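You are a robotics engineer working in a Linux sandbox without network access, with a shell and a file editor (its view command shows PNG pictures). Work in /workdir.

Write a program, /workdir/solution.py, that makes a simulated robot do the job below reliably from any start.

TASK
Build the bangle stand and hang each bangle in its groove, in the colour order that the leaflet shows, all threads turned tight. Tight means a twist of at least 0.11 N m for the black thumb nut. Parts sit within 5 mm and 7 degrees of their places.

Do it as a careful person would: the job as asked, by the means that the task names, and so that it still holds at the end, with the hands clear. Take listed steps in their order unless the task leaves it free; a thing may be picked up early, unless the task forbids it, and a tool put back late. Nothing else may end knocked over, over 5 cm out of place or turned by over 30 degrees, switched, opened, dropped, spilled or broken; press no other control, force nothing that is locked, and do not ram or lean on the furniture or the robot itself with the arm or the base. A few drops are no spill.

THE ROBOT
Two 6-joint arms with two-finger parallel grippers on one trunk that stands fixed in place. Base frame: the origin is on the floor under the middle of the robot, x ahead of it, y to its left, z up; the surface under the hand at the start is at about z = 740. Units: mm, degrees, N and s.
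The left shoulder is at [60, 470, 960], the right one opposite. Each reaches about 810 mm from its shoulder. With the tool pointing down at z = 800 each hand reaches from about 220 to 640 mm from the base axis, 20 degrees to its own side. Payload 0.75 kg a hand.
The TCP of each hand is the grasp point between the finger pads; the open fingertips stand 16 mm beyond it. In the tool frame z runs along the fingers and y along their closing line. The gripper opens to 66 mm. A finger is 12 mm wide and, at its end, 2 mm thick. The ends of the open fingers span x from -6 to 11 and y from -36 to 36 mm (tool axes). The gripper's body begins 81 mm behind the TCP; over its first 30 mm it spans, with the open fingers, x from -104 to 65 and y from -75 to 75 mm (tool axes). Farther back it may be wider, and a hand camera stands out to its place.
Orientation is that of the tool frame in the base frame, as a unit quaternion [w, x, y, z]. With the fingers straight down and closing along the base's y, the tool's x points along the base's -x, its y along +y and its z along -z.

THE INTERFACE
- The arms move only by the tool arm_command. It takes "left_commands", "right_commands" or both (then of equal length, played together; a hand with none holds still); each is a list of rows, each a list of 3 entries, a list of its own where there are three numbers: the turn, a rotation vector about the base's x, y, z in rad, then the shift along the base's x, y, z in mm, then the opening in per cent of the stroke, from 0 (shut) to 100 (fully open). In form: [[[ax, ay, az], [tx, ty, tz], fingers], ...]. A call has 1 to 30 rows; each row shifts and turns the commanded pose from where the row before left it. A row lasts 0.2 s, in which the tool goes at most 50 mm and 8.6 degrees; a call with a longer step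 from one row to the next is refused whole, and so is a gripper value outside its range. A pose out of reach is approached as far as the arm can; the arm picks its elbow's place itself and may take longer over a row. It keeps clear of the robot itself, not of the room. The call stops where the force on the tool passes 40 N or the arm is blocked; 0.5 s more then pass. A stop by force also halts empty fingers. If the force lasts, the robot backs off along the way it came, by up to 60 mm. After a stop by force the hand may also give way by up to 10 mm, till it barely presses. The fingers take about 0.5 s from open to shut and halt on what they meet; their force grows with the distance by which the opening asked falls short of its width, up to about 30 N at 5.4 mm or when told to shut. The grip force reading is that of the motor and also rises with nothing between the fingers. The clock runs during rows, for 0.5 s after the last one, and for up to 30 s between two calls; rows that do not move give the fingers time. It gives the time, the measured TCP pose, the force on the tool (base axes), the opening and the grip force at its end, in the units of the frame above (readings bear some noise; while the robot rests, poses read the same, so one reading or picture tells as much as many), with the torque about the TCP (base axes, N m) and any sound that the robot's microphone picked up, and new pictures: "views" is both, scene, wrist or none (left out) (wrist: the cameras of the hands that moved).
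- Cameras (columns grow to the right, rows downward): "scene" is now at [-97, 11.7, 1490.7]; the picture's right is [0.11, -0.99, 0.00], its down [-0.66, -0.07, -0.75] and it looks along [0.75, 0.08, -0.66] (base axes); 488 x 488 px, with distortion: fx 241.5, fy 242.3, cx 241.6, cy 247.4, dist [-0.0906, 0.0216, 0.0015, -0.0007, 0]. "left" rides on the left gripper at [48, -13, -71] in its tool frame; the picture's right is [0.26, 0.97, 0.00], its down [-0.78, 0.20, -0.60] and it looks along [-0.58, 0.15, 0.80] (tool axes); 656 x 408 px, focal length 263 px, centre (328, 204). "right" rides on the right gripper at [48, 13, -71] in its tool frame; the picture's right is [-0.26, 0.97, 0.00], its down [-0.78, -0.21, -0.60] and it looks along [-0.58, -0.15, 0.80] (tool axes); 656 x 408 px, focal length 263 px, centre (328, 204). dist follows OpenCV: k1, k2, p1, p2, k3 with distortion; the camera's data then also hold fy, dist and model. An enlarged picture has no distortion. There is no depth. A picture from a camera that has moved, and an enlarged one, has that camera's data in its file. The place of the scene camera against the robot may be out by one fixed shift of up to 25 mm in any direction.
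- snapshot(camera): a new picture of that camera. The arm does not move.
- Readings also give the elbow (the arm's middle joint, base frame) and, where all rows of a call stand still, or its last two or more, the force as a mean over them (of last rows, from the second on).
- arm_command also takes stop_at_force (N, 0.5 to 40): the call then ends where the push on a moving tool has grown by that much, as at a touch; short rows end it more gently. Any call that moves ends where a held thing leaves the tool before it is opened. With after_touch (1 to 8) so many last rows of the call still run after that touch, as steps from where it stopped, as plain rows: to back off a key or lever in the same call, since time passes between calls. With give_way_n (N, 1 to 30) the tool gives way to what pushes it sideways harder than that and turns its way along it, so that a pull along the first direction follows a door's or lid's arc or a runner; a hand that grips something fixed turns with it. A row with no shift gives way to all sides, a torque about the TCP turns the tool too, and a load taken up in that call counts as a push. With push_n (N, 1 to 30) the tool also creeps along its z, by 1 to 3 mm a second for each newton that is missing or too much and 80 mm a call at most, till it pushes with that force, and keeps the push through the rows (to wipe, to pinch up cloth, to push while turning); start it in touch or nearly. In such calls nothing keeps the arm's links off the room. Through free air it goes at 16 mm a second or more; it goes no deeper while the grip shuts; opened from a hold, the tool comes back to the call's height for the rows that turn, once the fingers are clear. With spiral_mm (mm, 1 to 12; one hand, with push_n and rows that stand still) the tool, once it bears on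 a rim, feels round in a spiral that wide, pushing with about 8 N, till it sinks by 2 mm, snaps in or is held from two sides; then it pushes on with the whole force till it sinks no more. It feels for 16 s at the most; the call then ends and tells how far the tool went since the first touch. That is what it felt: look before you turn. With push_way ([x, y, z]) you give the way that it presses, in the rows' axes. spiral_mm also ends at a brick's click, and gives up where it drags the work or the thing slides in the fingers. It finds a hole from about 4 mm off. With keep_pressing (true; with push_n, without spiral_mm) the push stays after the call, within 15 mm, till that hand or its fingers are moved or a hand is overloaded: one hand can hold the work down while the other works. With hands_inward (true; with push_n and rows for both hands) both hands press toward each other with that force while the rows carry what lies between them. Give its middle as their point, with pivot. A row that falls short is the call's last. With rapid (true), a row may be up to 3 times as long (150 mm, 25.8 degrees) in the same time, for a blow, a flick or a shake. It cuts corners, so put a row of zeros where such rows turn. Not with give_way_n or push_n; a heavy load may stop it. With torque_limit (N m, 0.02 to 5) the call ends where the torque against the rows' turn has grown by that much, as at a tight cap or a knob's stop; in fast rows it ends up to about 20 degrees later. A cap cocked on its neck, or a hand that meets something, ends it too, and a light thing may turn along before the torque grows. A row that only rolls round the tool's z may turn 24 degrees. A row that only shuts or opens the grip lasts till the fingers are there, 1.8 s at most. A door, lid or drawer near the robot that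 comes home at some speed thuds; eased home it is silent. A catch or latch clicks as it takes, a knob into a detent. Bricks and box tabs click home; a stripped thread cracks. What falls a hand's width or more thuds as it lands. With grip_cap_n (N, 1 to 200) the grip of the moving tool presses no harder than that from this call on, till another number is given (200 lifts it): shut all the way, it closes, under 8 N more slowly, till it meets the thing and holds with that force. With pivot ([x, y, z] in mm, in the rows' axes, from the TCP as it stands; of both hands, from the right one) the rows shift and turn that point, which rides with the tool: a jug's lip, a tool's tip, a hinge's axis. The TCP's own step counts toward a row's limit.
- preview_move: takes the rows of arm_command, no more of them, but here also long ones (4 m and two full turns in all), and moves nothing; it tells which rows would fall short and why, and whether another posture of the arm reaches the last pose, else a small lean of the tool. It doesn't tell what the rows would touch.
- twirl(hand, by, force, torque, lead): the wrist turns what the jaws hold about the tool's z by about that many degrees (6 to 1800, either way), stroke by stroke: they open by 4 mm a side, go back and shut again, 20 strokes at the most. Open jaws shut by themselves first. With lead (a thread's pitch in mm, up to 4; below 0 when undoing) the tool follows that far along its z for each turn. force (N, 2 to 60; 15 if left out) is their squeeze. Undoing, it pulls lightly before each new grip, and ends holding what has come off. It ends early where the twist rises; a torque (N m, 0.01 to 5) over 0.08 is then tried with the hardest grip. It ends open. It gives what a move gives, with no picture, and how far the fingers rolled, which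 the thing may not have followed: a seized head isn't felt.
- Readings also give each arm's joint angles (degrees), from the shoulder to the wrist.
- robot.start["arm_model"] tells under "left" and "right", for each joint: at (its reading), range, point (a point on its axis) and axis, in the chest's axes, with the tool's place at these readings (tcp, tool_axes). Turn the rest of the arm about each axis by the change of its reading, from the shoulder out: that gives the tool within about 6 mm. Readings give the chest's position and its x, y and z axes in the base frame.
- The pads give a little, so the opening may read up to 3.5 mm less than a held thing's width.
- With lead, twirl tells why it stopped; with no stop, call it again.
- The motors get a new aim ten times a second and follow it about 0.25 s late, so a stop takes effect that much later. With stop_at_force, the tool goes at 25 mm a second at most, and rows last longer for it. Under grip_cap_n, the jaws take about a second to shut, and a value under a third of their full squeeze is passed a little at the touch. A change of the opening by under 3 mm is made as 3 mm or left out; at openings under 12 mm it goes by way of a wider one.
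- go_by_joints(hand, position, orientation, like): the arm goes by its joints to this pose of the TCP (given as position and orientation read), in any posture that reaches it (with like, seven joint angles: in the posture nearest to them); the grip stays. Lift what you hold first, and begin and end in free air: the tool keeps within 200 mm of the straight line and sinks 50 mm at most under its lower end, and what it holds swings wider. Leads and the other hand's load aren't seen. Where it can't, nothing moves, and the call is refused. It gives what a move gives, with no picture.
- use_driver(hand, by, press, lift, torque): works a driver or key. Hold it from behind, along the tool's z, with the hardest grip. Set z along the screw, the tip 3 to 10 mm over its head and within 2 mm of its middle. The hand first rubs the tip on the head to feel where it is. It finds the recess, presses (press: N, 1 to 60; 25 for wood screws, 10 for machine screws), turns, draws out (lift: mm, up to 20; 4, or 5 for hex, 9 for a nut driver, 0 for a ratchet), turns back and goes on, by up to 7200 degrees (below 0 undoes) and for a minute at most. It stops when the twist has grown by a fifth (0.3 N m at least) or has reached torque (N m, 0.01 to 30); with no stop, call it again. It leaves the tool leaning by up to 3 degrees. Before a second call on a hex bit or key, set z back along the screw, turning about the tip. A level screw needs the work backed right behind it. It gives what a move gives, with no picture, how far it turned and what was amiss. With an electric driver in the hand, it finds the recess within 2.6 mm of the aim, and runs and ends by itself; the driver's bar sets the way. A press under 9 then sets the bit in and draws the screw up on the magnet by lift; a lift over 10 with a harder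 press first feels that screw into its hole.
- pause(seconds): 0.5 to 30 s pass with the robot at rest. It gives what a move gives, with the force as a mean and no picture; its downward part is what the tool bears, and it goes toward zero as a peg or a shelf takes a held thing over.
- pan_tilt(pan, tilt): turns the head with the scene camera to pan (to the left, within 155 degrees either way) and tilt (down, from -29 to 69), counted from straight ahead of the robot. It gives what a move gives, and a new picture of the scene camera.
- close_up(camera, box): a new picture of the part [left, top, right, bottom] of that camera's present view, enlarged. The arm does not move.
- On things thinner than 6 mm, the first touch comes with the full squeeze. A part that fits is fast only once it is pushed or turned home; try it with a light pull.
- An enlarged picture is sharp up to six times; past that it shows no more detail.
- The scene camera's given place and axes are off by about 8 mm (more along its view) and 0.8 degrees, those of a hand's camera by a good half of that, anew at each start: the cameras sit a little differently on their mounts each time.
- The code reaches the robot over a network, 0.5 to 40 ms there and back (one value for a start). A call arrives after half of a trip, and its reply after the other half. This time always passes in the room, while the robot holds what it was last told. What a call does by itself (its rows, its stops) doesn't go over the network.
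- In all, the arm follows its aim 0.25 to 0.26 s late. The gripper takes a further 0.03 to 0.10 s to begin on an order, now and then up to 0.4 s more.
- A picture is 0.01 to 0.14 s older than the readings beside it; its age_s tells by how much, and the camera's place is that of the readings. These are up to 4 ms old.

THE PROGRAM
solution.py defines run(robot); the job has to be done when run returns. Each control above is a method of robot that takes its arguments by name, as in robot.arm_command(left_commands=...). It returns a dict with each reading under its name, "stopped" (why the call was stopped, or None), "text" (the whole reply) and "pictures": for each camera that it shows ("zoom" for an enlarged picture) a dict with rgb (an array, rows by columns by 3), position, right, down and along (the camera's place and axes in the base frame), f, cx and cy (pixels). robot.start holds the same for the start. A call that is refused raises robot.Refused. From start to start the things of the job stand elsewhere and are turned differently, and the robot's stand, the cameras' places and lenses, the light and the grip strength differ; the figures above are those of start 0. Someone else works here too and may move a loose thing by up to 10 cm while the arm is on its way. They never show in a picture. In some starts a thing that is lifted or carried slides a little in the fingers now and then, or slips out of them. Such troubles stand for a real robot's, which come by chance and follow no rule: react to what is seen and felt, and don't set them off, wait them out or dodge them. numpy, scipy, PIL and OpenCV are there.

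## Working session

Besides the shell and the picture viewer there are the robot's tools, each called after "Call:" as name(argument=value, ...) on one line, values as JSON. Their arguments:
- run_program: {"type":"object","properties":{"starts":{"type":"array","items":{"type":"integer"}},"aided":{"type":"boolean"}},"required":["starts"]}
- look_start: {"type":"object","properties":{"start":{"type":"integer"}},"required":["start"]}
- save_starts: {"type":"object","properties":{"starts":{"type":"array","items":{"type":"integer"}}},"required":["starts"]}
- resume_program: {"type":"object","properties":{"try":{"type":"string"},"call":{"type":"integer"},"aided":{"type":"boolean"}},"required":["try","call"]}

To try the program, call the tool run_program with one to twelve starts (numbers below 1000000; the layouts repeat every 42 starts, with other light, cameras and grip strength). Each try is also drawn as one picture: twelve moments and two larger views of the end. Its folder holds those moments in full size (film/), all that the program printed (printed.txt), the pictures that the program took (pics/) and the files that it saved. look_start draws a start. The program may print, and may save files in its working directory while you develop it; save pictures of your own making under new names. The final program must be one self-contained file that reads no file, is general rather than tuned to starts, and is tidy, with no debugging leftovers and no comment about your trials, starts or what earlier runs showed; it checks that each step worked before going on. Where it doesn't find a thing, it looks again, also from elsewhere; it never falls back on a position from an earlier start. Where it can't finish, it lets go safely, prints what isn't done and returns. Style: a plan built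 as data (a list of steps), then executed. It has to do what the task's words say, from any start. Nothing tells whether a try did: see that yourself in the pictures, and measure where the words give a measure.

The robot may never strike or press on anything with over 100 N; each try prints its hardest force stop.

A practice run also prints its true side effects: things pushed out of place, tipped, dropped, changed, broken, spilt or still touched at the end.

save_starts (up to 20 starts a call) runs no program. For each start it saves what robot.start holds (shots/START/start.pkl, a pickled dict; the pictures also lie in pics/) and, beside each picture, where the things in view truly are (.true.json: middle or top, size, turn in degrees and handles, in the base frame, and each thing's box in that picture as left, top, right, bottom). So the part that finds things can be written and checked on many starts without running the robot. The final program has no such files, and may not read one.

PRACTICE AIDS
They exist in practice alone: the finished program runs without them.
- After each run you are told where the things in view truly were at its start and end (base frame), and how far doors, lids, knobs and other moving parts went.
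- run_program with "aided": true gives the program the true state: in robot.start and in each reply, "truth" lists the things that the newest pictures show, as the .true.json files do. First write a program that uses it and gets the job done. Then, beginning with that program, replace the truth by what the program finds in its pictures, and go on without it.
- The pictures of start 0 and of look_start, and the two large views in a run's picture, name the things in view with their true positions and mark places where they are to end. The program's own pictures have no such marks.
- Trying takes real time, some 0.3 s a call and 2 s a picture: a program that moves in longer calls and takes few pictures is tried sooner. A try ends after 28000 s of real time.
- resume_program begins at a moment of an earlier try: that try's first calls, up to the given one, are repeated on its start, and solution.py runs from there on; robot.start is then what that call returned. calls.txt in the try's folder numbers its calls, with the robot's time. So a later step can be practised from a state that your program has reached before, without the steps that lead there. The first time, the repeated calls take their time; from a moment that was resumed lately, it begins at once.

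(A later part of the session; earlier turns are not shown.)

```bash
cd /workdir; cat src/50_robot.py src/55_planning.py
```

```text
# --------------------------------------------------------- arms and cameras

STICK = rad([0.27, 0.62, 0.3, 0.15, 0.12, 0.3])      # the lag that it takes to move each joint
SAG = rad([0, -0.18, -0.07, -0.8, -1.2, 0])          # the lag that each N m of gravity adds
STIFFNESS = np.array([43, 280, 230, 50, 42, 10.4])   # N m per rad
FULL_OPENING, FULL_GRIP = 66.0, 200.0


def limited(info, noise):
    """The information that is left of a measurement once noise of this covariance is added."""
    return info @ np.linalg.inv(np.eye(len(info)) + noise @ info)


def window(camera, pose, points, margin):
    """The box of a camera's plain picture that holds these points, in the picture's own proportions."""
    local = put(inv(pose), points)
    flat = local[:, :2] / np.maximum(local[:, 2:], 1)
    k1, k2 = camera.get("dist", (0, 0))[:2]
    r2 = np.minimum((flat ** 2).sum(1, keepdims=True), 2)
    pixels = camera["f"] * flat * (1 + k1 * r2 + k2 * r2 ** 2) + [camera["cx"], camera["cy"]]
    size = np.array(camera["rgb"].shape[1::-1], float)
    low, high = np.clip(pixels.min(0), 0, size), np.clip(pixels.max(0), 0, size)
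    pad = 2 * margin * camera["f"] / max(np.median(local[:, 2]), 30)
    half = size / 2 * np.clip(((high - low + pad) / size).max(), 1 / 6, 1)
    middle = np.clip((low + high) / 2, half, size - half)
    return [float(v) for v in np.clip(np.r_[middle - half, middle + half], 0, np.tile(size, 2))]


class Head:
    """The scene camera. It stays still and fixes the frame in which all places are told."""

    def __init__(self, robot):
        self.robot, self.camera = robot, robot.start["pictures"]["scene"]
        self.pose, self.white = camera_pose(self.camera), white_point(self.camera["rgb"])

    def look(self, points, margin=25.0):
        reply = self.robot.close_up(camera="scene", box=window(self.camera, self.pose, points, margin))
        return View(reply["pictures"]["zoom"], self.pose, self.white)


class Arm:
    """One arm with its camera. Poses are true ones: the readings, corrected by what the camera has shown.

    Motions are queued by line, follow and jaws, and run by go.
    """

    def __init__(self, robot, hand):
        self.robot, self.hand = robot, hand
        self.error, self.error_cov, self.sights = NO_ERROR.copy(), np.diag(ERROR_SD ** 2), []
        self.camera = robot.start["pictures"][hand]
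        self.white = white_point(self.camera["rgb"])
        self.opening, self.squeeze, self.lean, self.rows = FULL_OPENING, FULL_GRIP, np.zeros(6), []
        self.load, self.held, self.grasp = None, None, None
        self.read(robot.start)
        self.mount = frame((inv(self.reading) @ camera_pose(self.camera))[:3, :3], [47.8, 12.8 * SIDE[hand], -70.7])
        self.command = self.sent = self.aim(self.q, 0)

    def read(self, reply):
        w, x, y, z = reply[self.hand + "_orientation"]
        self.q = self.end = rad(np.delete(reply[self.hand + "_joint angles"], 2))
        told = frame(Rotation.from_quat([x, y, z, w]).as_matrix(), reply[self.hand + "_position"])
        self.reading = frame(blend(told, links(self.hand, self.q)[-1], 0.5)[:3, :3], told[:3, 3])
        self.width, self.moment = reply[self.hand + "_width"], np.array(reply[self.hand + "_moment"])

    def corrected(self, q, reading):
        return self.links_at(q)[-1] @ inv(links(self.hand, q)[-1]) @ reading

    def links_at(self, q):
        return true_links(self.hand, q, self.error)

    @property
    def pose(self):
        return self.corrected(self.q, self.reading)

    @property
    def shoulder(self):
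        return SHOULDER[self.hand] + self.error[6:9]

    def true_mount(self):
        return self.mount @ frame(rot(self.error[19:22]), self.error[22:25])

    def bodies(self, q=None, width=None):
        """The fingers, palm, forearm and upper arm as (shape, pose) pairs: now, or at other joint angles."""
        frames = self.links_at(self.q if q is None else q)
        tool = self.pose if q is None else frames[-1]
        return [(fingers(round(width or self.width)), tool), (PALM[self.hand], tool),
                (ARM_LINK, frames[2]), (ARM_LINK, frames[1])]

    def joints_for(self, pose):
        """The readings at which the tool truly is at this pose; None if it cannot get there."""
        reading = frame(pose[:3, :3], pose[:3, 3] - self.error[6:9] - 25 * unit(pose[:3, 3] - self.shoulder))
        for _ in range(4):
            q = solve_joints(self.hand, reading)
            if q is None:
                return None
            reading = reading @ inv(self.links_at(q)[-1]) @ pose
        return solve_joints(self.hand, reading)

    def slopes(self, q, point):
        """The twist at a point for a unit turn of each joint."""
        axes, origins = joint_axes(self.hand, self.links_at(q))
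        return np.c_[axes, np.cross(axes, point - origins)].T

    # The camera

    def look(self, points=None, margin=15.0):
        if points is None:
            picture = self.robot.snapshot(camera=self.hand)["pictures"][self.hand]
        else:
            area = window(self.camera, self.pose @ self.true_mount(), points, margin)
            picture = self.robot.close_up(camera=self.hand, box=area)["pictures"]["zoom"]
        view = View(picture, self.pose @ self.true_mount(), self.white)
        view.cover(fingers(round(self.width)), self.pose, 2.0)
        return view

    def sight_fingers(self):
        """Learn how the camera sits on the hand from views of the fingertips against a light ground."""
        for opening in (30, FULL_OPENING):
            width = self.jaws(opening).go().width
            view = self.look(put(self.pose, [[3, -width / 2, 12], [3, width / 2, 12]]), 14)
            view.pose, view.blind[:] = self.true_mount(), 0
            tips = Shape(Skin([finger(side, width, 18) for side in (-1, 1)], is_black, DARK_HUE))
            guess = Guess(tips, slide_onto(tips, IDENTITY, view, 90), spread(0.5, 5), view.eye)
            if guess.fit([view], reaches=(8, 4, 2, 1)).share > 0.5:
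                self.sights.append((None, None, inv(guess.pose) @ view.pose, limited(guess.info, spread(0.15, 0.15))))
                self.calibrate()

    def camera_slopes(self, q, reading):
        """The camera's pose (in the tool's frame, if q is None) and its twist for a unit of each error."""
        if q is None:
            camera = self.true_mount()
            return camera, np.c_[np.zeros((6, 19)), np.kron(np.eye(2), camera[:3, :3])]
        camera, frames = self.corrected(q, reading) @ self.true_mount(), self.links_at(q)
        joints = self.slopes(q, camera[:3, 3]).T
        base = np.c_[np.eye(3), np.cross(np.eye(3), camera[:3, 3] - frames[0][:3, 3])]
        slides = [np.r_[0, 0, 0, way] for way in (EX, EY, EZ, frames[1][:3, 2], frames[2][:3, 2], frames[4][:3, 2])]
        sags = joints[1:] * gravity_torque(self.hand, q)[1:, None]
        return camera, np.vstack([joints, slides[:3], base[:2], slides[3:], sags,
                                  np.kron(np.eye(2), camera[:3, :3].T)]).T

    def sight(self, shape, pose, others=()):
        """Learn the arm's errors from a view of a shape whose pose is known. Returns whether it was seen."""
        noise, (_, slopes) = spread(0.06, 0.35), self.camera_slopes(self.q, self.reading)
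        prior = slopes @ self.error_cov @ slopes.T + noise
        doubt = self.camera["f"] * np.sqrt(np.trace(prior[:3, :3]) + np.trace(prior[3:, 3:]) / 200 ** 2)
        view = self.look() if doubt > 6 else self.look(put(pose, shape.corners), 20)
        start = slide_onto(shape, pose, view, min(90, 2.5 * doubt)) if doubt > 6 else pose
        guess = Guess(shape, start, 2 * prior, view.eye)
        guess.fit([view], others, (24, 12, 6, 4, 3) if doubt > 6 else (14, 7, 4, 3))
        if guess.count < 60 or guess.share < 0.45:
            return False
        motion = pose @ inv(guess.pose)
        turn = np.kron(np.eye(2), motion[:3, :3])
        self.sights.append((self.q, self.reading, motion @ view.pose, limited(turn @ guess.info @ turn.T, noise)))
        self.calibrate()
        return True

    def calibrate(self):
        for _ in range(3):
            total, push = np.diag(ERROR_SD ** -2), -self.error / ERROR_SD ** 2
            for q, reading, measured, info in self.sights:
                camera, slopes = self.camera_slopes(q, reading)
                miss = twist(measured @ inv(camera), camera[:3, 3])
                weight = info / max(1.0, np.sqrt(abs(miss @ info @ miss) / 16))
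                total, push = total + slopes.T @ weight @ slopes, push + slopes.T @ weight @ miss
            self.error = self.error + np.linalg.solve(total, push)
        self.error_cov = np.linalg.inv(total)

    # Motion

    def aim(self, q, lean):
        """The command that brings the soft joints to rest at q, each pulled the way that lean says."""
        return links(self.hand, q + SAG * gravity_torque(self.hand, q) + STICK * lean)[-1]

    def towards(self, command, rapid=False):
        """Queue the rows that take the command there."""
        start, (distance, angle) = self.command, apart(self.command, command)
        parts = int(max(distance / 49, angle / 8.5) / (3 if rapid else 1)) + 1
        for part in range(1, parts + 1):
            pose = blend(start, command, part / parts)
            self.rows.append([rotvec(pose @ inv(self.command)).tolist(), (pose - self.command)[:3, 3].tolist(),
                              100 * self.opening / FULL_OPENING])
            self.command = pose
        return self

    def follow(self, path, rapid=False):
        for q in path:
            self.lean = np.clip((q - self.end) / rad(0.12), -1, 1)
            self.end = q
            self.towards(self.aim(q, self.lean), rapid)
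        return self

    def line(self, pose, step=20.0):
        """Queue a straight line; where it leaves the arm's reach, the joints turn evenly instead."""
        here = self.links_at(self.end)[-1]
        distance, angle = apart(here, pose)
        count = int(max(distance / step, angle / min(6.5, step / 2))) + 1
        path = [self.joints_for(blend(here, pose, i / count)) for i in range(1, count + 1)]
        if not within_range(path[-1]):
            self.cancel()
            raise Trouble(f"the {self.hand} arm cannot reach {pose[:3, 3].round()}")
        if not all(within_range(q) for q in path) or np.abs(np.diff([self.end] + path, axis=0)).max() > rad(25):
            path = np.linspace(self.end, path[-1], count + 1)[1:]
        return self.follow(path)

    def wait(self):
        return self.towards(self.command)

    def jaws(self, opening):
        self.opening = float(np.clip(opening, 0, FULL_OPENING))
        return self.wait()

    def go(self, free=True, **options):
        """Run the queue. After a move through free air, the joints' lag tells where the command really is."""
        before, rows, self.rows = self.q, self.rows, []
        for start in range(0, len(rows), 30):
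            reply = self.robot.arm_command(**{self.hand + "_commands": rows[start:start + 30]}, **options)
            self.read(reply)
            if reply["stopped"]:
                self.command = self.sent = self.reading
                raise Trouble(f"the {self.hand} arm was stopped: {reply['stopped']}")
        aimed = solve_joints(self.hand, self.command)
        if free and aimed is not None:
            lag = aimed - self.q - SAG * gravity_torque(self.hand, self.q)
            sliding = (np.abs(self.lean) == 1) & (np.abs(self.q - before) > rad(0.15))
            expected = np.where(sliding, STICK * self.lean, np.clip(lag, -STICK, STICK))
            self.command = links(self.hand, aimed - 0.6 * (lag - expected))[-1]
        self.sent, self.lean = self.command, np.zeros(6)
        if self.load and not self.holds():
            raise Trouble(f"the {self.load.name} has slipped out of the {self.hand} hand")
        return self

    def holds(self):
        return self.opening == 0 and self.width > 0.3 * self.grasp.width

    def cancel(self):
        self.rows, self.command, self.end = [], self.sent, self.q

    def relax(self):
        """Queue the command under which the arm rests where it is."""
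        return self.towards(self.aim(self.q, 0))

    def push(self, pose, force, point):
        """Go to a pose, or press toward it with this force at a point."""
        q = self.joints_for(pose)
        if q is not None:
            strain = self.slopes(q, point)[3:].T @ force / 1000 / STIFFNESS
            self.towards(self.aim(q + strain, np.clip((q - self.q) / rad(0.12), -1, 1))).go(free=False)

    def settle(self, pose, point=None, within=0.8, turn_within=0.8, tries=6, weights=(1, 1, 1), free=True):
        """Nudge the sticking joints till a point that rides with the tool is where it is at this pose."""
        local, extra = np.zeros(3) if point is None else put(inv(pose), point), np.zeros(6)
        scale = np.r_[np.full(3, 1 / rad(turn_within)), 1.5 * np.array(weights) / within]
        for attempt in range(tries + 1):
            here = self.pose
            miss = twist(pose @ inv(here), put(here, local))
            good = norm(miss[3:] * weights) < within and deg(norm(miss[:3])) < turn_within
            if good or attempt == tries:
                return good
            change, before = fewest_joints(self.slopes(self.q, put(here, local)) * scale[:, None], miss * scale), self.q
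            self.lean = np.sign(change)
            self.towards(self.aim(self.q + change + extra * (extra * change > 0), self.lean)).go(free)
            extra = (np.abs(self.q - before) < rad(0.05)) * (extra + np.clip(change, -rad(0.12), rad(0.12)))

    def grip(self, force=FULL_GRIP):
        """Shut the jaws, and tell how wide they stay."""
        options = {} if force == self.squeeze else {"grip_cap_n": force}
        self.squeeze = force
        return self.jaws(0).go(free=False, **options).width


def fewest_joints(slopes, miss):
    """The change of the joints that makes up for a miss; each joint that moves adds some scatter of its own."""
    options = []
    for choice in range(1, 64):
        used, change = (choice >> np.arange(6)) & 1 == 1, np.zeros(6)
        part = slopes[:, used]
        change[used] = np.linalg.solve(part.T @ part + np.eye(used.sum()) / rad(3) ** 2, part.T @ miss)
        options.append((norm(slopes @ change - miss) ** 2 + norm(part * rad(0.1)) ** 2, change))
    return min(options, key=first)[1]


# ---------------------------------------------------------------- planning

ROOMY = 45.0             # a gap that needs no further thought
LONGEST_REACH = 594.0    # from the shoulder to the wrist
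STANDOFF = 45.0          # how far the tool stays back along its fingers before and after a grasp
PARK = {"left": tool_pose([290, 440, 1060]), "right": tool_pose([290, -430, 1060])}


class Space:
    """What an arm has to keep clear of: things as (shape, pose) pairs, the table and the side wall."""

    def __init__(self, things):
        self.points = np.vstack([put(pose, shape.points) for shape, pose in things]).T.copy()
        self.broad = [(shape, inv(pose)) for shape, pose in things if shape.radius > 130]

    def gap(self, shape, pose):
        corners = put(pose, shape.corners)
        low, high = corners.min(0), corners.max(0)
        near = self.points.T[((self.points > low[:, None] - ROOMY) & (self.points < high[:, None] + ROOMY)).all(0)]
        gaps = [other.gap(put(back, corners)) for other, back in self.broad]
        return min(ROOMY, low[2] - TABLE, low[1] - WALL_Y, shape.gap(put(inv(pose), near)) if len(near) else ROOMY, *gaps)


def moving_bodies(arm, q):
    bodies = arm.bodies(q, max(arm.width, arm.opening))[:3]
    return bodies + ([(arm.load.shape, bodies[0][1] @ arm.held)] if arm.load else [])


def raised(arm, q, back, height):
    """The joints with the tool drawn back, and it and its load lifted to a height; nearer in, if that needs it."""
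    tool = arm.links_at(q)[-1]
    lowest = min(put(pose, shape.corners)[:, 2].min() for shape, pose in moving_bodies(arm, q)) - back * tool[2, 2]
    tool = shift(z=max(0, height - lowest)) @ tool @ shift(z=-back)
    inward = unit((arm.shoulder - put(tool, -HAND * EZ)) * [1, 1, 0])
    options = (arm.joints_for(shift(*pull * inward) @ tool) for pull in range(0, 150, 10))
    return next((option for option in options if within_range(option)), q)


def paced(arm, vias):
    """Joint angles for each row of a move through vias, gathering and losing speed at its ends."""
    fine = np.vstack([np.linspace(a, b, 10, endpoint=False) for a, b in zip(vias, vias[1:])] + [vias[-1]])
    poses = [links(arm.hand, q)[-1] for q in fine]
    rows = np.cumsum([0] + [max(np.divide(apart(a, b), (44, 7.6))) for a, b in zip(poses, poses[1:])])
    steps = np.arange(int(rows[-1]) + 3)
    speeds = np.minimum(1, np.minimum((steps + 1) / 2.5, (len(steps) - steps) / 4))
    return np.array([np.interp(np.cumsum(speeds) / speeds.sum() * rows[-1], rows, angles) for angles in fine.T]).T


def route(space, arm, goal, margin):
    """A path of joint angles to a pose that keeps a margin from everything, or as much of it as its ends allow."""
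    end = arm.joints_for(goal)
    if not within_range(end):
        raise Trouble(f"the {arm.hand} arm cannot reach {goal[:3, 3].round()}")
    ends = [(np.array([space.gap(*body) for body in moving_bodies(arm, q)]), arm.links_at(q)[-1]) for q in (arm.q, end)]

    def shortfall(path, worst_allowed):
        worst, samples = 0.0, np.vstack([path, (path + np.vstack([arm.q, path[:-1]])) / 2])
        for q in samples[np.argsort(np.arange(len(samples)) % 5, kind="stable")]:
            bodies = moving_bodies(arm, q)
            needs = np.min([gaps - 2 + 0.2 * apart(bodies[0][1], pose)[0] for gaps, pose in ends], axis=0).clip(None, margin)
            worst = max(worst, (needs - [space.gap(*body) for body in bodies]).max())
            if worst >= worst_allowed:
                break
        return worst

    best = (0.6 * margin, None)
    for detour, back, height in product(([], [arm.joints_for(PARK[arm.hand])]), (0, 60), (820, 880, 935, 985, 1040)):
        path = paced(arm, [arm.q, raised(arm, arm.q, back, height), *detour, raised(arm, end, back, height), end])
        best = min(best, (shortfall(path, best[0]), path), key=first)
        if best[0] <= 0:
            break
    if best[1] is None:
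        raise Trouble(f"the {arm.hand} arm has no clear way to {goal[:3, 3].round()}")
    return best[1]


def reach_cost(arm, wrists):
    reach = norm(wrists - arm.shoulder, axis=-1)
    return np.where(reach < LONGEST_REACH, (np.maximum(reach - 540, 0) / 32) ** 2, np.inf)


def strain(arm, tools, tilt=0.0):
    """A rough cost of tool poses, for a long reach and for a slant other than the one wanted."""
    slant = deg(np.arccos(np.clip(-tools[..., 2, 2], -1, 1)))
    return reach_cost(arm, tools[..., :3, 3] - HAND * tools[..., :3, 2]) + ((slant - tilt) / 40) ** 2


def tightness(space, arm, tools, opening):
    """The cost of passing through tool poses, for what comes near the arm; infinite if it cannot be done."""
    cost = 0.0
    for shape, least, enough in ((PALM[arm.hand], 5, 20), (fingers(opening), 1.2, 7)):
        gap = enough
        for tool in tools:
            gap = min(gap, space.gap(shape, tool))
            if gap < least:
                return np.inf
        cost += 3 * ((enough - gap) / (enough - least)) ** 2
    joints = [arm.joints_for(tool) for tool in tools[:3]]
    if not all(within_range(q, 6) and space.gap(*arm.bodies(q)[2]) > 15 for q in joints):
        return np.inf
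    if np.ptp(joints, axis=0).max() > rad(60):
        return np.inf
    return cost + 0.5 * (np.abs(joints)[:, [3, 5]].max() / rad(150)) ** 4


class Visit:
    """The ways in which an arm can hold a part at one pose, by grasp and symmetry.

    way is the shift that takes the part from there into free air.
    """

    def __init__(self, space, arm, pose, way, symmetries, grasps, taking=False, tilt=0.0):
        self.space, self.arm, self.way, self.symmetries, self.grasps = space, arm, way, symmetries, grasps
        holds = np.array([grasp.pose @ grasp.lean if taking else grasp.pose for grasp in grasps])
        self.tools = pose @ np.array(symmetries)[None] @ holds[:, None]
        self.cost = np.max([strain(arm, tools, tilt) for tools in
                            (self.tools, shift(*way) @ self.tools, self.tools @ shift(z=-STANDOFF))], axis=0)
        self.cost += np.array([grasp.cost * taking for grasp in grasps])[:, None]
        self.examined = np.zeros(self.cost.shape, bool)

    def examine(self, grasp, symmetry):
        tool = self.tools[grasp, symmetry]
        tools = [tool, shift(*self.way) @ tool, tool @ shift(z=-STANDOFF), tool @ shift(z=-STANDOFF / 2)]
        tools += [shift(*share * self.way) @ tool for share in np.linspace(0, 1, int(norm(self.way) / 25) + 2)[1:-1]]
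        self.cost[grasp, symmetry] += tightness(self.space, self.arm, tools, self.grasps[grasp].opening)
        self.examined[grasp, symmetry] = True


Choice = namedtuple("Choice", "cost arm grasp symmetries")
NO_CHOICE = Choice(np.inf, None, None, None)


def choose(*visits, effort=900):
    """The cheapest grasp that serves all these visits of one arm, with the symmetry for each."""
    for count in range(effort + 1):
        surcharge = np.inf if count == effort else 0.015 * count
        costs = [visit.cost + np.where(visit.examined, 0, surcharge) for visit in visits]
        totals = sum(cost.min(1) for cost in costs)
        grasp = totals.argmin()
        if totals[grasp] == np.inf:
            return NO_CHOICE
        best = [(visit, cost[grasp].argmin()) for visit, cost in zip(visits, costs)]
        unknown = [(visit, index) for visit, index in best if not visit.examined[grasp, index]]
        if not unknown:
            return Choice(totals[grasp], visits[0].arm, visits[0].grasps[grasp],
                          [visit.symmetries[index] for visit, index in best])
        unknown[0][0].examine(grasp, unknown[0][1])
```

```bash
cd /workdir; cat src/57_sliding.py src/60_bench.py
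```

```text
class TopView:
    """Maps of the table: how high things stand around a spot, and how far the nearest one is."""

    STEP, CORNER, SIZE = 2.0, np.array([100.0, -700.0]), (450, 700)

    def __init__(self, things):
        heights = np.full(self.SIZE[::-1], TABLE, np.float32)
        for shape, pose in things:
            for solid in shape.hull:
                top = put(pose, solid.corners)[:, 2].max()
                heights[(mask_of([solid], pose, self.pixels, self.SIZE) > 0) & (heights < top)] = top
        bare = heights == TABLE
        self.room = self.STEP * (ndimage.distance_transform_edt(bare) - ndimage.distance_transform_edt(~bare))
        self.heights = cv2.dilate(heights, cv2.getStructuringElement(cv2.MORPH_ELLIPSE, (25, 25)))

    def pixels(self, points):
        return (points[..., :2] - self.CORNER) / self.STEP

    def at(self, layer, points):
        index = np.clip(self.pixels(points) + 0.5, 0, np.subtract(self.SIZE, 1)).astype(int)
        return layer[index[..., 1], index[..., 0]]


class FootMap:
    """The poses that the foot can be slid to, on a grid of x, y and yaw through its present pose."""

    GRID, HERE, STEP = (35, 41, 65), (26, 20, 32), np.array([10, 10, 7.5])
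    STROKE_COST, STROKES = 2.0, 3

    def __init__(self, bench):
        self.bench, self.top, pose = bench, TopView(bench.things(bench.foot)), bench.foot.pose
        self.origin = np.r_[pose[:2, 3], yaw_of(pose[:3, 0])] - self.HERE * self.STEP
        self.cells = np.indices(self.GRID).reshape(3, -1).T
        self.cells = self.cells[self.top.at(self.top.room, self.spots([0, 0, 0]))[:, 0] > FOOT_HALF[1] - 15]
        corners = FOOT.corners[4:]
        rim = np.vstack([np.linspace(a, b, 16, endpoint=False) for a, b in zip(corners, np.roll(corners, 1, 0))])
        room = self.top.at(self.top.room, self.spots(rim)).min(1)
        inset = put(inv(bench.edge), self.spots(corners))[..., 0].min(1)
        steps = np.abs(self.cells - self.HERE).max(1)
        free = ((room >= np.minimum(9, room[steps.argmin()] + 2 * steps - 3))
                & (inset >= min(-35, inset[steps.argmin()] - 1)))
        self.cells, self.room, self.inset = self.cells[free], room[free], inset[free]

    def spots(self, points, chosen=slice(None)):
        """Where points of the foot are, at each of its poses."""
        x, y, yaw = (self.origin + self.cells[chosen] * self.STEP).T[..., None]
        u, v, w = np.reshape(points, (-1, 3)).T
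        cos, sin = np.cos(rad(yaw)), np.sin(rad(yaw))
        return np.stack([x + cos * u - sin * v, y + sin * u + cos * v, FOOT_TOP + w + 0 * x], -1)

    def spread_out(self, values, rest):
        out = np.full(self.GRID, rest)
        out[tuple(self.cells.T)] = values
        return out

    def awkwardness(self):
        """For each pose, how hard it is to build the stand there."""
        cost = (np.maximum(14 - self.room, 0) / 4) ** 2 + (np.maximum(5 - self.inset, 0) / 14) ** 2
        cost += 0.02 * norm(self.cells - self.HERE, axis=1)
        tall = TopView([(shape, pose) for shape, pose in self.bench.fixtures if shape in (RACK, LEAFLET)])
        tilts = rad(np.arange(-55, 56, 11))
        for name, place in PLACES.items():
            kind, point = KINDS[place.part], put(on_foot(name), way_in(name)[1])
            arm = self.bench.arm_near(next(part for part in self.bench.parts if part.name == place.part).seen)
            height = min(kind.grasps, key=lambda grasp: grasp.pose[2, 2]).pose[2, 3]
            lever, lean = (HAND + 12, EY) if kind.gates else (HAND + height, EX)
            wrists = self.spots(point + (HAND + height - lever) * EZ
                                + lever * (np.outer(np.sin(tilts), lean) + np.outer(np.cos(tilts), EZ)))
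            cost += 0.4 * (reach_cost(arm, wrists) + (tilts / rad(35)) ** 2).min(1).clip(None, 40)
            if place.part == "nut":
                wrist = self.spots(on_foot(name)[:3, 3] + (HAND + 25) * EZ)[:, 0]
                reach = np.min([norm(wrist - arm.shoulder, axis=1) for arm in self.bench.arms], axis=0)
                cost += (np.maximum(reach - 560, 0) / 20) ** 2
            elif not kind.gates and point[2] < 80:
                cost += 0.5 * (np.maximum(60 - tall.at(tall.room, self.spots(point))[:, 0], 0) / 15) ** 2
        return self.spread_out(cost, np.inf)

    def regions(self, arm, grasp):
        """The connected sets of poses in which an arm can hold the foot with a grasp, and those with room to spare."""
        wrist, point, ahead = np.moveaxis(self.spots(put(grasp.pose, [-HAND * EZ, [0, 0, 0], -EX])), 1, 0)
        outward, reach = unit((wrist - arm.shoulder) * [1, 1, 0]), norm(wrist - arm.shoulder, axis=1)
        facing = (unit((ahead - point) * [1, 1, 0]) * outward).sum(1)
        good = (reach < LONGEST_REACH - 10) & (facing > -0.82) & (((wrist - point) * outward).sum(1) < 0.3 * HAND)
        palm = put(grasp.pose, PALM[arm.hand].points)
        palm = self.spots(palm[np.unique((palm / 36).round(), axis=0, return_index=True)[1]], good)
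        good[good] = (palm[..., 2] > self.top.at(self.top.heights, palm) + 8).all(1)
        labels, _ = ndimage.label(self.spread_out(good, False), np.ones((3, 3, 3)))
        return labels, self.spread_out(good & (reach < LONGEST_REACH - 22) & (facing > -0.72) & (self.room > 11), False)

    def strokes(self):
        """The first strokes of the plans that are better than leaving the foot be, best first."""
        value = self.awkwardness()
        present = value[self.HERE]
        options = [(arm, grasp, *self.regions(arm, grasp)) for arm in self.bench.arms for grasp in self.bench.foot.kind.grasps]
        for _ in range(self.STROKES - 1):
            later = value.copy()
            for _, grasp, labels, roomy in options:
                least = np.full(labels.max() + 1, np.inf)
                np.minimum.at(least, labels[roomy], later[roomy])
                value[roomy] = np.minimum(value[roomy], least[labels[roomy]] + self.STROKE_COST + grasp.cost)
        distance = norm(np.moveaxis(np.indices(self.GRID), 0, -1) - self.HERE, axis=-1)
        plans = []
        for arm, grasp, labels, roomy in options:
            region = (labels == labels[self.HERE]) & (labels > 0)
            costs = np.where(region & (distance > 1.5), value + 0.01 * distance + 0.3 * ~roomy, np.inf)
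            goal = np.unravel_index(costs.argmin(), self.GRID)
            plans.append((costs[goal] + self.STROKE_COST + grasp.cost, arm, grasp, region, goal))
        return [plan[1:] for plan in sorted(plans, key=first) if plan[0] < present]

    def path(self, region, goal):
        """The foot's poses on the way to a goal, keeping away from things."""
        toll = np.where(region, self.spread_out(1 + (np.maximum(22 - self.room, 0) / 7) ** 2, np.inf), np.inf)
        value = np.full(self.GRID, np.inf)
        value[goal] = 0
        for _ in range(sum(self.GRID)):
            value, before = np.minimum(value, ndimage.minimum_filter(value, 3) + toll), value
            if value[self.HERE] < np.inf and (value == before)[value <= value[self.HERE]].all():
                break
        cells = [np.array(self.HERE)]
        while 0 < value[tuple(cells[-1])] < np.inf:
            around = np.clip(cells[-1] + np.indices((3, 3, 3)).reshape(3, -1).T - 1, 0, np.subtract(self.GRID, 1))
            cells.append(around[(value[tuple(around.T)] + 0.1 * norm(around - goal, axis=1)).argmin()])
        return [level([x, y, FOOT_TOP], yaw) for x, y, yaw in self.origin + np.array(cells[1:]) * self.STEP]


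# --------------------------------------------------------------- the bench

ON_TABLE = spread([0.02, 0.02, 4], [8, 8, 0.05])
LOOSE = spread([3, 3, 5], [4, 4, 3])
OWN_SLACK, WATCHER_SLACK, HEAD_SLACK = spread(0.4, 1.3), spread(0.3, 1.0), spread(0.15, 0.7)
SURE, LIKELY = 1.4, 1.15       # scores of a find: its likeness and the share of its outline, added
WORK_AREA = np.array([[x, y, TABLE] for x in (200, 850) for y in (-560, 560)])


def square(centre, half, height=0.0):
    return centre + np.array(list(product((-half, half), (-half, half), (0, height))))


def is_darker(colour):
    light = colour.min(-1)
    return light < 0.6 * np.percentile(light, 80)


def brightening(grey):
    rise = np.log((np.roll(grey, -2, 1) + 10) / (np.roll(grey, 2, 1) + 10))
    return rise * (np.roll(grey, -3, 1) > 0.6 * np.percentile(grey, 80))


def dark_line(grey):
    return 1 - grey / np.maximum(np.minimum(np.roll(grey, 2, 1), np.roll(grey, -2, 1)), 30)


class Part:
    """A part of the job. pose is None while it is lost, and seen is where it last was; place is where it is mounted."""

    def __init__(self, name, seen):
        self.name, self.kind, self.shape = name, KINDS[name], KINDS[name].shape
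        self.pose, self.seen, self.place = None, seen, None

    def lose(self, seen):
        self.pose, self.seen, self.place = None, seen, None


class Bench:
    """The robot, and what it knows of the things on the table."""

    def __init__(self, robot):
        self.head, self.arms = Head(robot), [Arm(robot, hand) for hand in SIDE]
        self.foot = Part("foot", WORK_AREA.mean(0))
        self.parts, self.fixtures, self.edge, self.watchers = [self.foot], [], None, set()

    def other(self, arm):
        return next(other for other in self.arms if other is not arm)

    def arm_near(self, point):
        return min(self.arms, key=lambda arm: norm(arm.shoulder - point))

    def mounted(self, name):
        return next((part for part in self.parts if part.place == name), None)

    def target(self, name):
        return self.mounted(PLACES[name].parent).pose @ PLACES[name].offset

    def things(self, *without):
        without += tuple(arm.load for arm in self.arms)
        return self.fixtures + [(part.shape, part.pose) for part in self.parts
                                if part.pose is not None and part not in without]

    def ground(self, point):
        """The height of what there is to lie on at a point."""
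        for shape, pose in self.things():
            if shape in (TRAY, FOOT) and (np.abs(put(inv(pose), point)[:2]) < shape.corners[2, :2]).all():
                return pose[2, 3]
        return TABLE

    # Getting about

    def space(self, arm, *without):
        return Space(self.things(*without) + self.other(arm).bodies())

    def travel(self, arm, pose, margin=20.0):
        path = route(self.space(arm), arm, pose, margin)
        self.watchers.discard(arm)
        arm.follow(path).go()

    def viewpoint(self, arm, target, options):
        """The first pose that is open to an arm, of those from which its camera sees a target below its fingers."""
        space = self.space(arm)
        for azimuth, elevation, distance in options:
            pose = tool_pose([0, 0, 0], azimuth + 180, 74 - elevation)
            eye = target + distance * (np.cos(rad(elevation)) * heading(azimuth) + np.sin(rad(elevation)) * EZ)
            pose[:3, 3] = eye - put(pose, arm.mount[:3, 3])
            q = arm.joints_for(pose)
            if within_range(q, 6) and min(space.gap(*body) for body in moving_bodies(arm, q)) > 30:
                return pose
        raise Trouble(f"the {arm.hand} camera has nowhere to look from")

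    def watch(self, arm):
        """Set an idle arm's camera where it sees the stand from the side, under the other hand."""
        if arm in self.watchers:
            return
        side, along = -SIDE[arm.hand], yaw_of(self.foot.pose[:3, 0])

        def cost(option):
            azimuth, elevation, distance = option
            blocked = max(0, 28 - abs(wrap(2 * (azimuth - along))) / 2)
            return abs(side * azimuth - 105) / 20 + blocked / 5 + abs(elevation - 30) / 8 + abs(distance - 420) / 60

        options = sorted(product(side * np.arange(75, 146, 10), (30, 38, 46), (350, 390, 420, 460)), key=cost)
        arm.opening = FULL_OPENING
        self.travel(arm, self.viewpoint(arm, put(self.foot.pose, [16, 0, 80]), options))
        self.locate_foot()
        arm.sight(FOOT, self.foot.pose, self.things(self.foot) + self.other(arm).bodies())
        self.watchers.add(arm)

    def park(self, *arms):
        for arm in arms:
            if apart(arm.pose, PARK[arm.hand])[0] > 40:
                self.travel(arm, PARK[arm.hand])

    # Looking

    def look(self, camera, points, margin=25.0, slack=EXACT):
        view = camera.look(points, margin)
        view.slack = slack
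        for arm in self.arms:
            for shape, pose in arm.bodies() if arm is not camera else []:
                view.cover(shape, pose, 1.5)
        return view

    def views(self, arm, points, margin):
        """Views from a working arm's own camera, the head and the other arm, if that is watching."""
        cameras = [(arm, OWN_SLACK), (self.head, HEAD_SLACK)]
        cameras += [(watcher, WATCHER_SLACK) for watcher in self.watchers if watcher is not arm]
        return [self.look(camera, points, margin, slack) for camera, slack in cameras]

    def search_foot(self, doubt):
        """A fit of the foot from scratch, with its holes and its slot where the picture is dark."""
        score, rough = find_rectangle(self.look(self.head, WORK_AREA, 0), is_wood, FOOT_HALF + 2, 200, 24,
                                      shift(500, 0, FOOT_TOP - 6), (220, 300), 4.0, range(0, 180, 4))
        view, others = self.look(self.head, put(rough, FOOT.corners), 30), self.things(self.foot)
        pose = Guess(FOOT, shift(z=6) @ rough, doubt).fit([view], others, (24, 12, 6)).pose
        marks = [[x, 0, 0] for x in HOLE_X.values()] + [[SLOT_X, y, 0] for y in (-24, 0, 24)]
        pose = min((pose, pose @ turned(z=180)), key=lambda p: sample(view.image, view.project(put(p, marks))).mean())
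        guess = Guess(FOOT, pose, doubt).fit([view], others, (8, 4, 3, 3))
        if score < 0.3 or guess.share < 0.55:
            raise Trouble("the foot is not in sight")
        return guess

    def locate_foot(self, expected=None):
        """Look whether the foot is where it should be, else search for it. What is mounted on it goes along."""
        expected = self.foot.pose if expected is None else expected
        view = self.look(self.head, put(expected, FOOT.corners), 20)
        guess = Guess(FOOT, expected, ON_TABLE).fit([view], self.things(self.foot), (14, 7, 3, 2))
        if guess.share < 0.5 and view.shows(view.project(put(expected, FOOT.points))).mean() > 0.3:
            guess = self.search_foot(ON_TABLE)
        motion = level(guess.pose[:3, 3] * [1, 1, 0] + FOOT_TOP * EZ, yaw_of(guess.pose[:3, 0])) @ inv(self.foot.pose)
        if guess.share >= 0.5 and np.abs(put(motion, corners := put(self.foot.pose, FOOT.corners)) - corners).max() > 1:
            for part in self.parts:
                if part.place:
                    part.pose = motion @ part.pose

    def identify(self, part, view, near, reach, starts=()):
        """The score and the pose of the best fit of a part in a view, lying within reach of a point."""
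        others, kind = self.things(part), part.kind
        centre = np.r_[near[:2], self.ground(near)]
        starts = list(starts) + [pose for _, pose in search(view, part.shape, kind.rests, centre, reach, others)]
        starts += [pose @ kind.flip for pose in starts if kind.flip is not None]
        guesses = [Guess(part.shape, pose, LOOSE).fit([view], others, (8, 4, 2)) for pose in starts]
        guesses = [guess for guess in guesses if guess.count > 12]
        if not guesses:
            return 0.0, None
        counts = np.array([guess.count for guess in guesses])
        scores = likeness(view, part.shape, [guess.pose for guess in guesses], others) + [g.share for g in guesses]
        best = (scores + 0.3 * counts / counts.max()).argmax()
        return scores[best], guesses[best].pose

    def find(self, part, camera, centre, reach):
        """Search a square of the table for a part, with a closer look at whatever may be it."""
        centre, best = np.r_[centre[:2], (TABLE + TRAY_FLOOR) / 2], (LIKELY, None)
        view = self.look(camera, square(centre, reach, 30), 10)
        for _, rough in search(view, part.shape, part.kind.rests, centre, reach, self.things(part), 5):
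            close = self.look(camera, put(rough, part.shape.corners), 25)
            best = max(best, self.identify(part, close, put(rough, part.shape.middle), 20), key=first)
            if best[0] > SURE:
                break
        part.pose = best[1]
        return part.pose is not None

    def seek(self, part):
        """Find a lost part: with the head near where it was and then all over, then with the hands' cameras."""
        self.park(*self.arms)
        self.locate_foot()
        tiles = [np.array([self.edge[0, 3] + x, y, TABLE]) for x in (130, 380) for y in (-390, -130, 130, 390)]
        tiles = [part.seen] + sorted(tiles, key=lambda tile: norm(tile - part.seen))
        if any(self.find(part, self.head, tile, 150) for tile in tiles):
            return
        for tile in tiles[:5]:
            arm, target = self.arm_near(tile), np.r_[tile[:2], TABLE]
            azimuths = yaw_of(arm.shoulder - tile) + np.array([0, -30, 30])
            with suppress(Trouble):
                self.travel(arm, self.viewpoint(arm, target, product(azimuths, (65, 55, 45), (330, 400))))
                if self.find(part, arm, tile, 140):
                    return
            self.park(arm)

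    def sight_part(self, arm, part):
        """Where an arm's own camera sees a part that it is about to take."""
        middle = put(part.pose, part.shape.middle)
        view = self.look(arm, put(part.pose, part.shape.corners), 18)
        guess = Guess(part.shape, part.pose, LOOSE).fit([view], self.things(part), (14, 8, 4, 2))
        if guess.share > 0.6 and (part.kind.flip is None or part.place):
            return guess.pose
        score, pose = self.identify(part, view, middle, 25, [guess.pose])
        if score < LIKELY - 0.25:
            part.lose(middle)
            raise Trouble(f"the {part.name} is no longer where it was")
        return likest(part.kind, pose, part.pose)

    def supports(self, name):
        """Guesses of the mounted parts by which a place is told."""
        names = [PLACES[name].parent] + [name.replace("nut", "roll")] * (PLACES[name].part == "nut")
        doubts = {"foot": spread([0.02, 0.02, 0.5], [1, 1, 0.05]), "post": spread([1.5, 1.5, 1.5], 0.6), "roll": spread(2, 2)}
        parts = [self.mounted(support) for support in names]
        return parts, [Guess(part.shape, part.pose, doubts[part.name.split()[-1]]) for part in parts]

    def measure(self, arm, part, pose, name, doubt):
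        """Fit a part near a place, together with what carries that place, in all cameras at once.

        Returns its guess, and the motion that takes true places to those of the arm's own camera.
        """
        parts, guesses = self.supports(name)
        guess = Guess(part.shape, pose, doubt, put(pose, part.shape.middle))
        entry = put(self.target(name), part.shape.corners[part.shape.corners[:, 2].argmin()] * EZ)
        points = np.vstack([put(pose, part.shape.corners), square(entry, 16, 20)])
        drifts = match([guess] + guesses, self.views(arm, points, 14), self.things(part, *parts), (14, 7, 3, 2))
        for support, fitted in zip(parts, guesses):
            if fitted.share > 0.3:
                support.pose = fitted.pose
        return guess, drifts[0]

    def measure_load(self, arm, name):
        guess, _ = self.measure(arm, arm.load, arm.pose @ arm.held, name, spread(2.5, 2.5))
        if guess.share < 0.4:
            view = self.look(arm, put(guess.start, guess.shape.corners), 25)
            pose = Guess(guess.shape, guess.start, spread(10, 6), arm.pose[:3, 3]).fit([view], (), (30, 20, 10, 5, 3)).pose
            guess, _ = self.measure(arm, arm.load, pose, name, spread(2.5, 2.5))
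        if guess.share < 0.25:
            raise Trouble(f"the {arm.load.name} is not seen in the {arm.hand} hand")
        arm.held = inv(arm.pose) @ guess.pose

    def misfit(self, name, height=0.0):
        """How far the part in a place is from it, or from a height over it, in mm and degrees."""
        part, target = self.mounted(name), self.target(name) @ shift(z=height)
        return apart(likest(part.kind, part.pose, target), target)

    def glimpse(self, arm, part):
        """Whether a part shows near where it should be, when looked at from close by."""
        middle = put(part.pose, part.shape.middle)
        azimuths = yaw_of(arm.shoulder - middle) + np.array([0, -35, 35, -70, 70])
        self.travel(arm, self.viewpoint(arm, middle, product(azimuths, (55, 40, 70), (200, 260, 330))))
        view = self.look(arm, put(part.pose, part.shape.corners), 30)
        guesses = [Guess(part.shape, part.pose @ shift(y=y), spread(5, 5)).fit([view], self.things(part), (14, 8, 4, 2))
                   for y in (0, -10, 10, -20, 20)]
        best = max(guesses, key=lambda guess: guess.count)
        part.pose = best.pose if best.share > 0.4 else part.pose
        return best.share > 0.4

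    def inspect(self, arm, name):
        """Measure the part in a place anew. Returns the motion from true places to those of the arm's camera."""
        part = self.mounted(name)
        guess, drift = self.measure(arm, part, part.pose, name, spread(3, 3))
        if guess.share < 0.3 and not self.glimpse(arm, part):
            part.lose(part.pose[:3, 3])
            raise Trouble(f"the {part.name} is not in its place")
        if guess.share < 0.3:
            return IDENTITY
        part.pose = likest(part.kind, guess.pose, self.target(name))
        return drift
```

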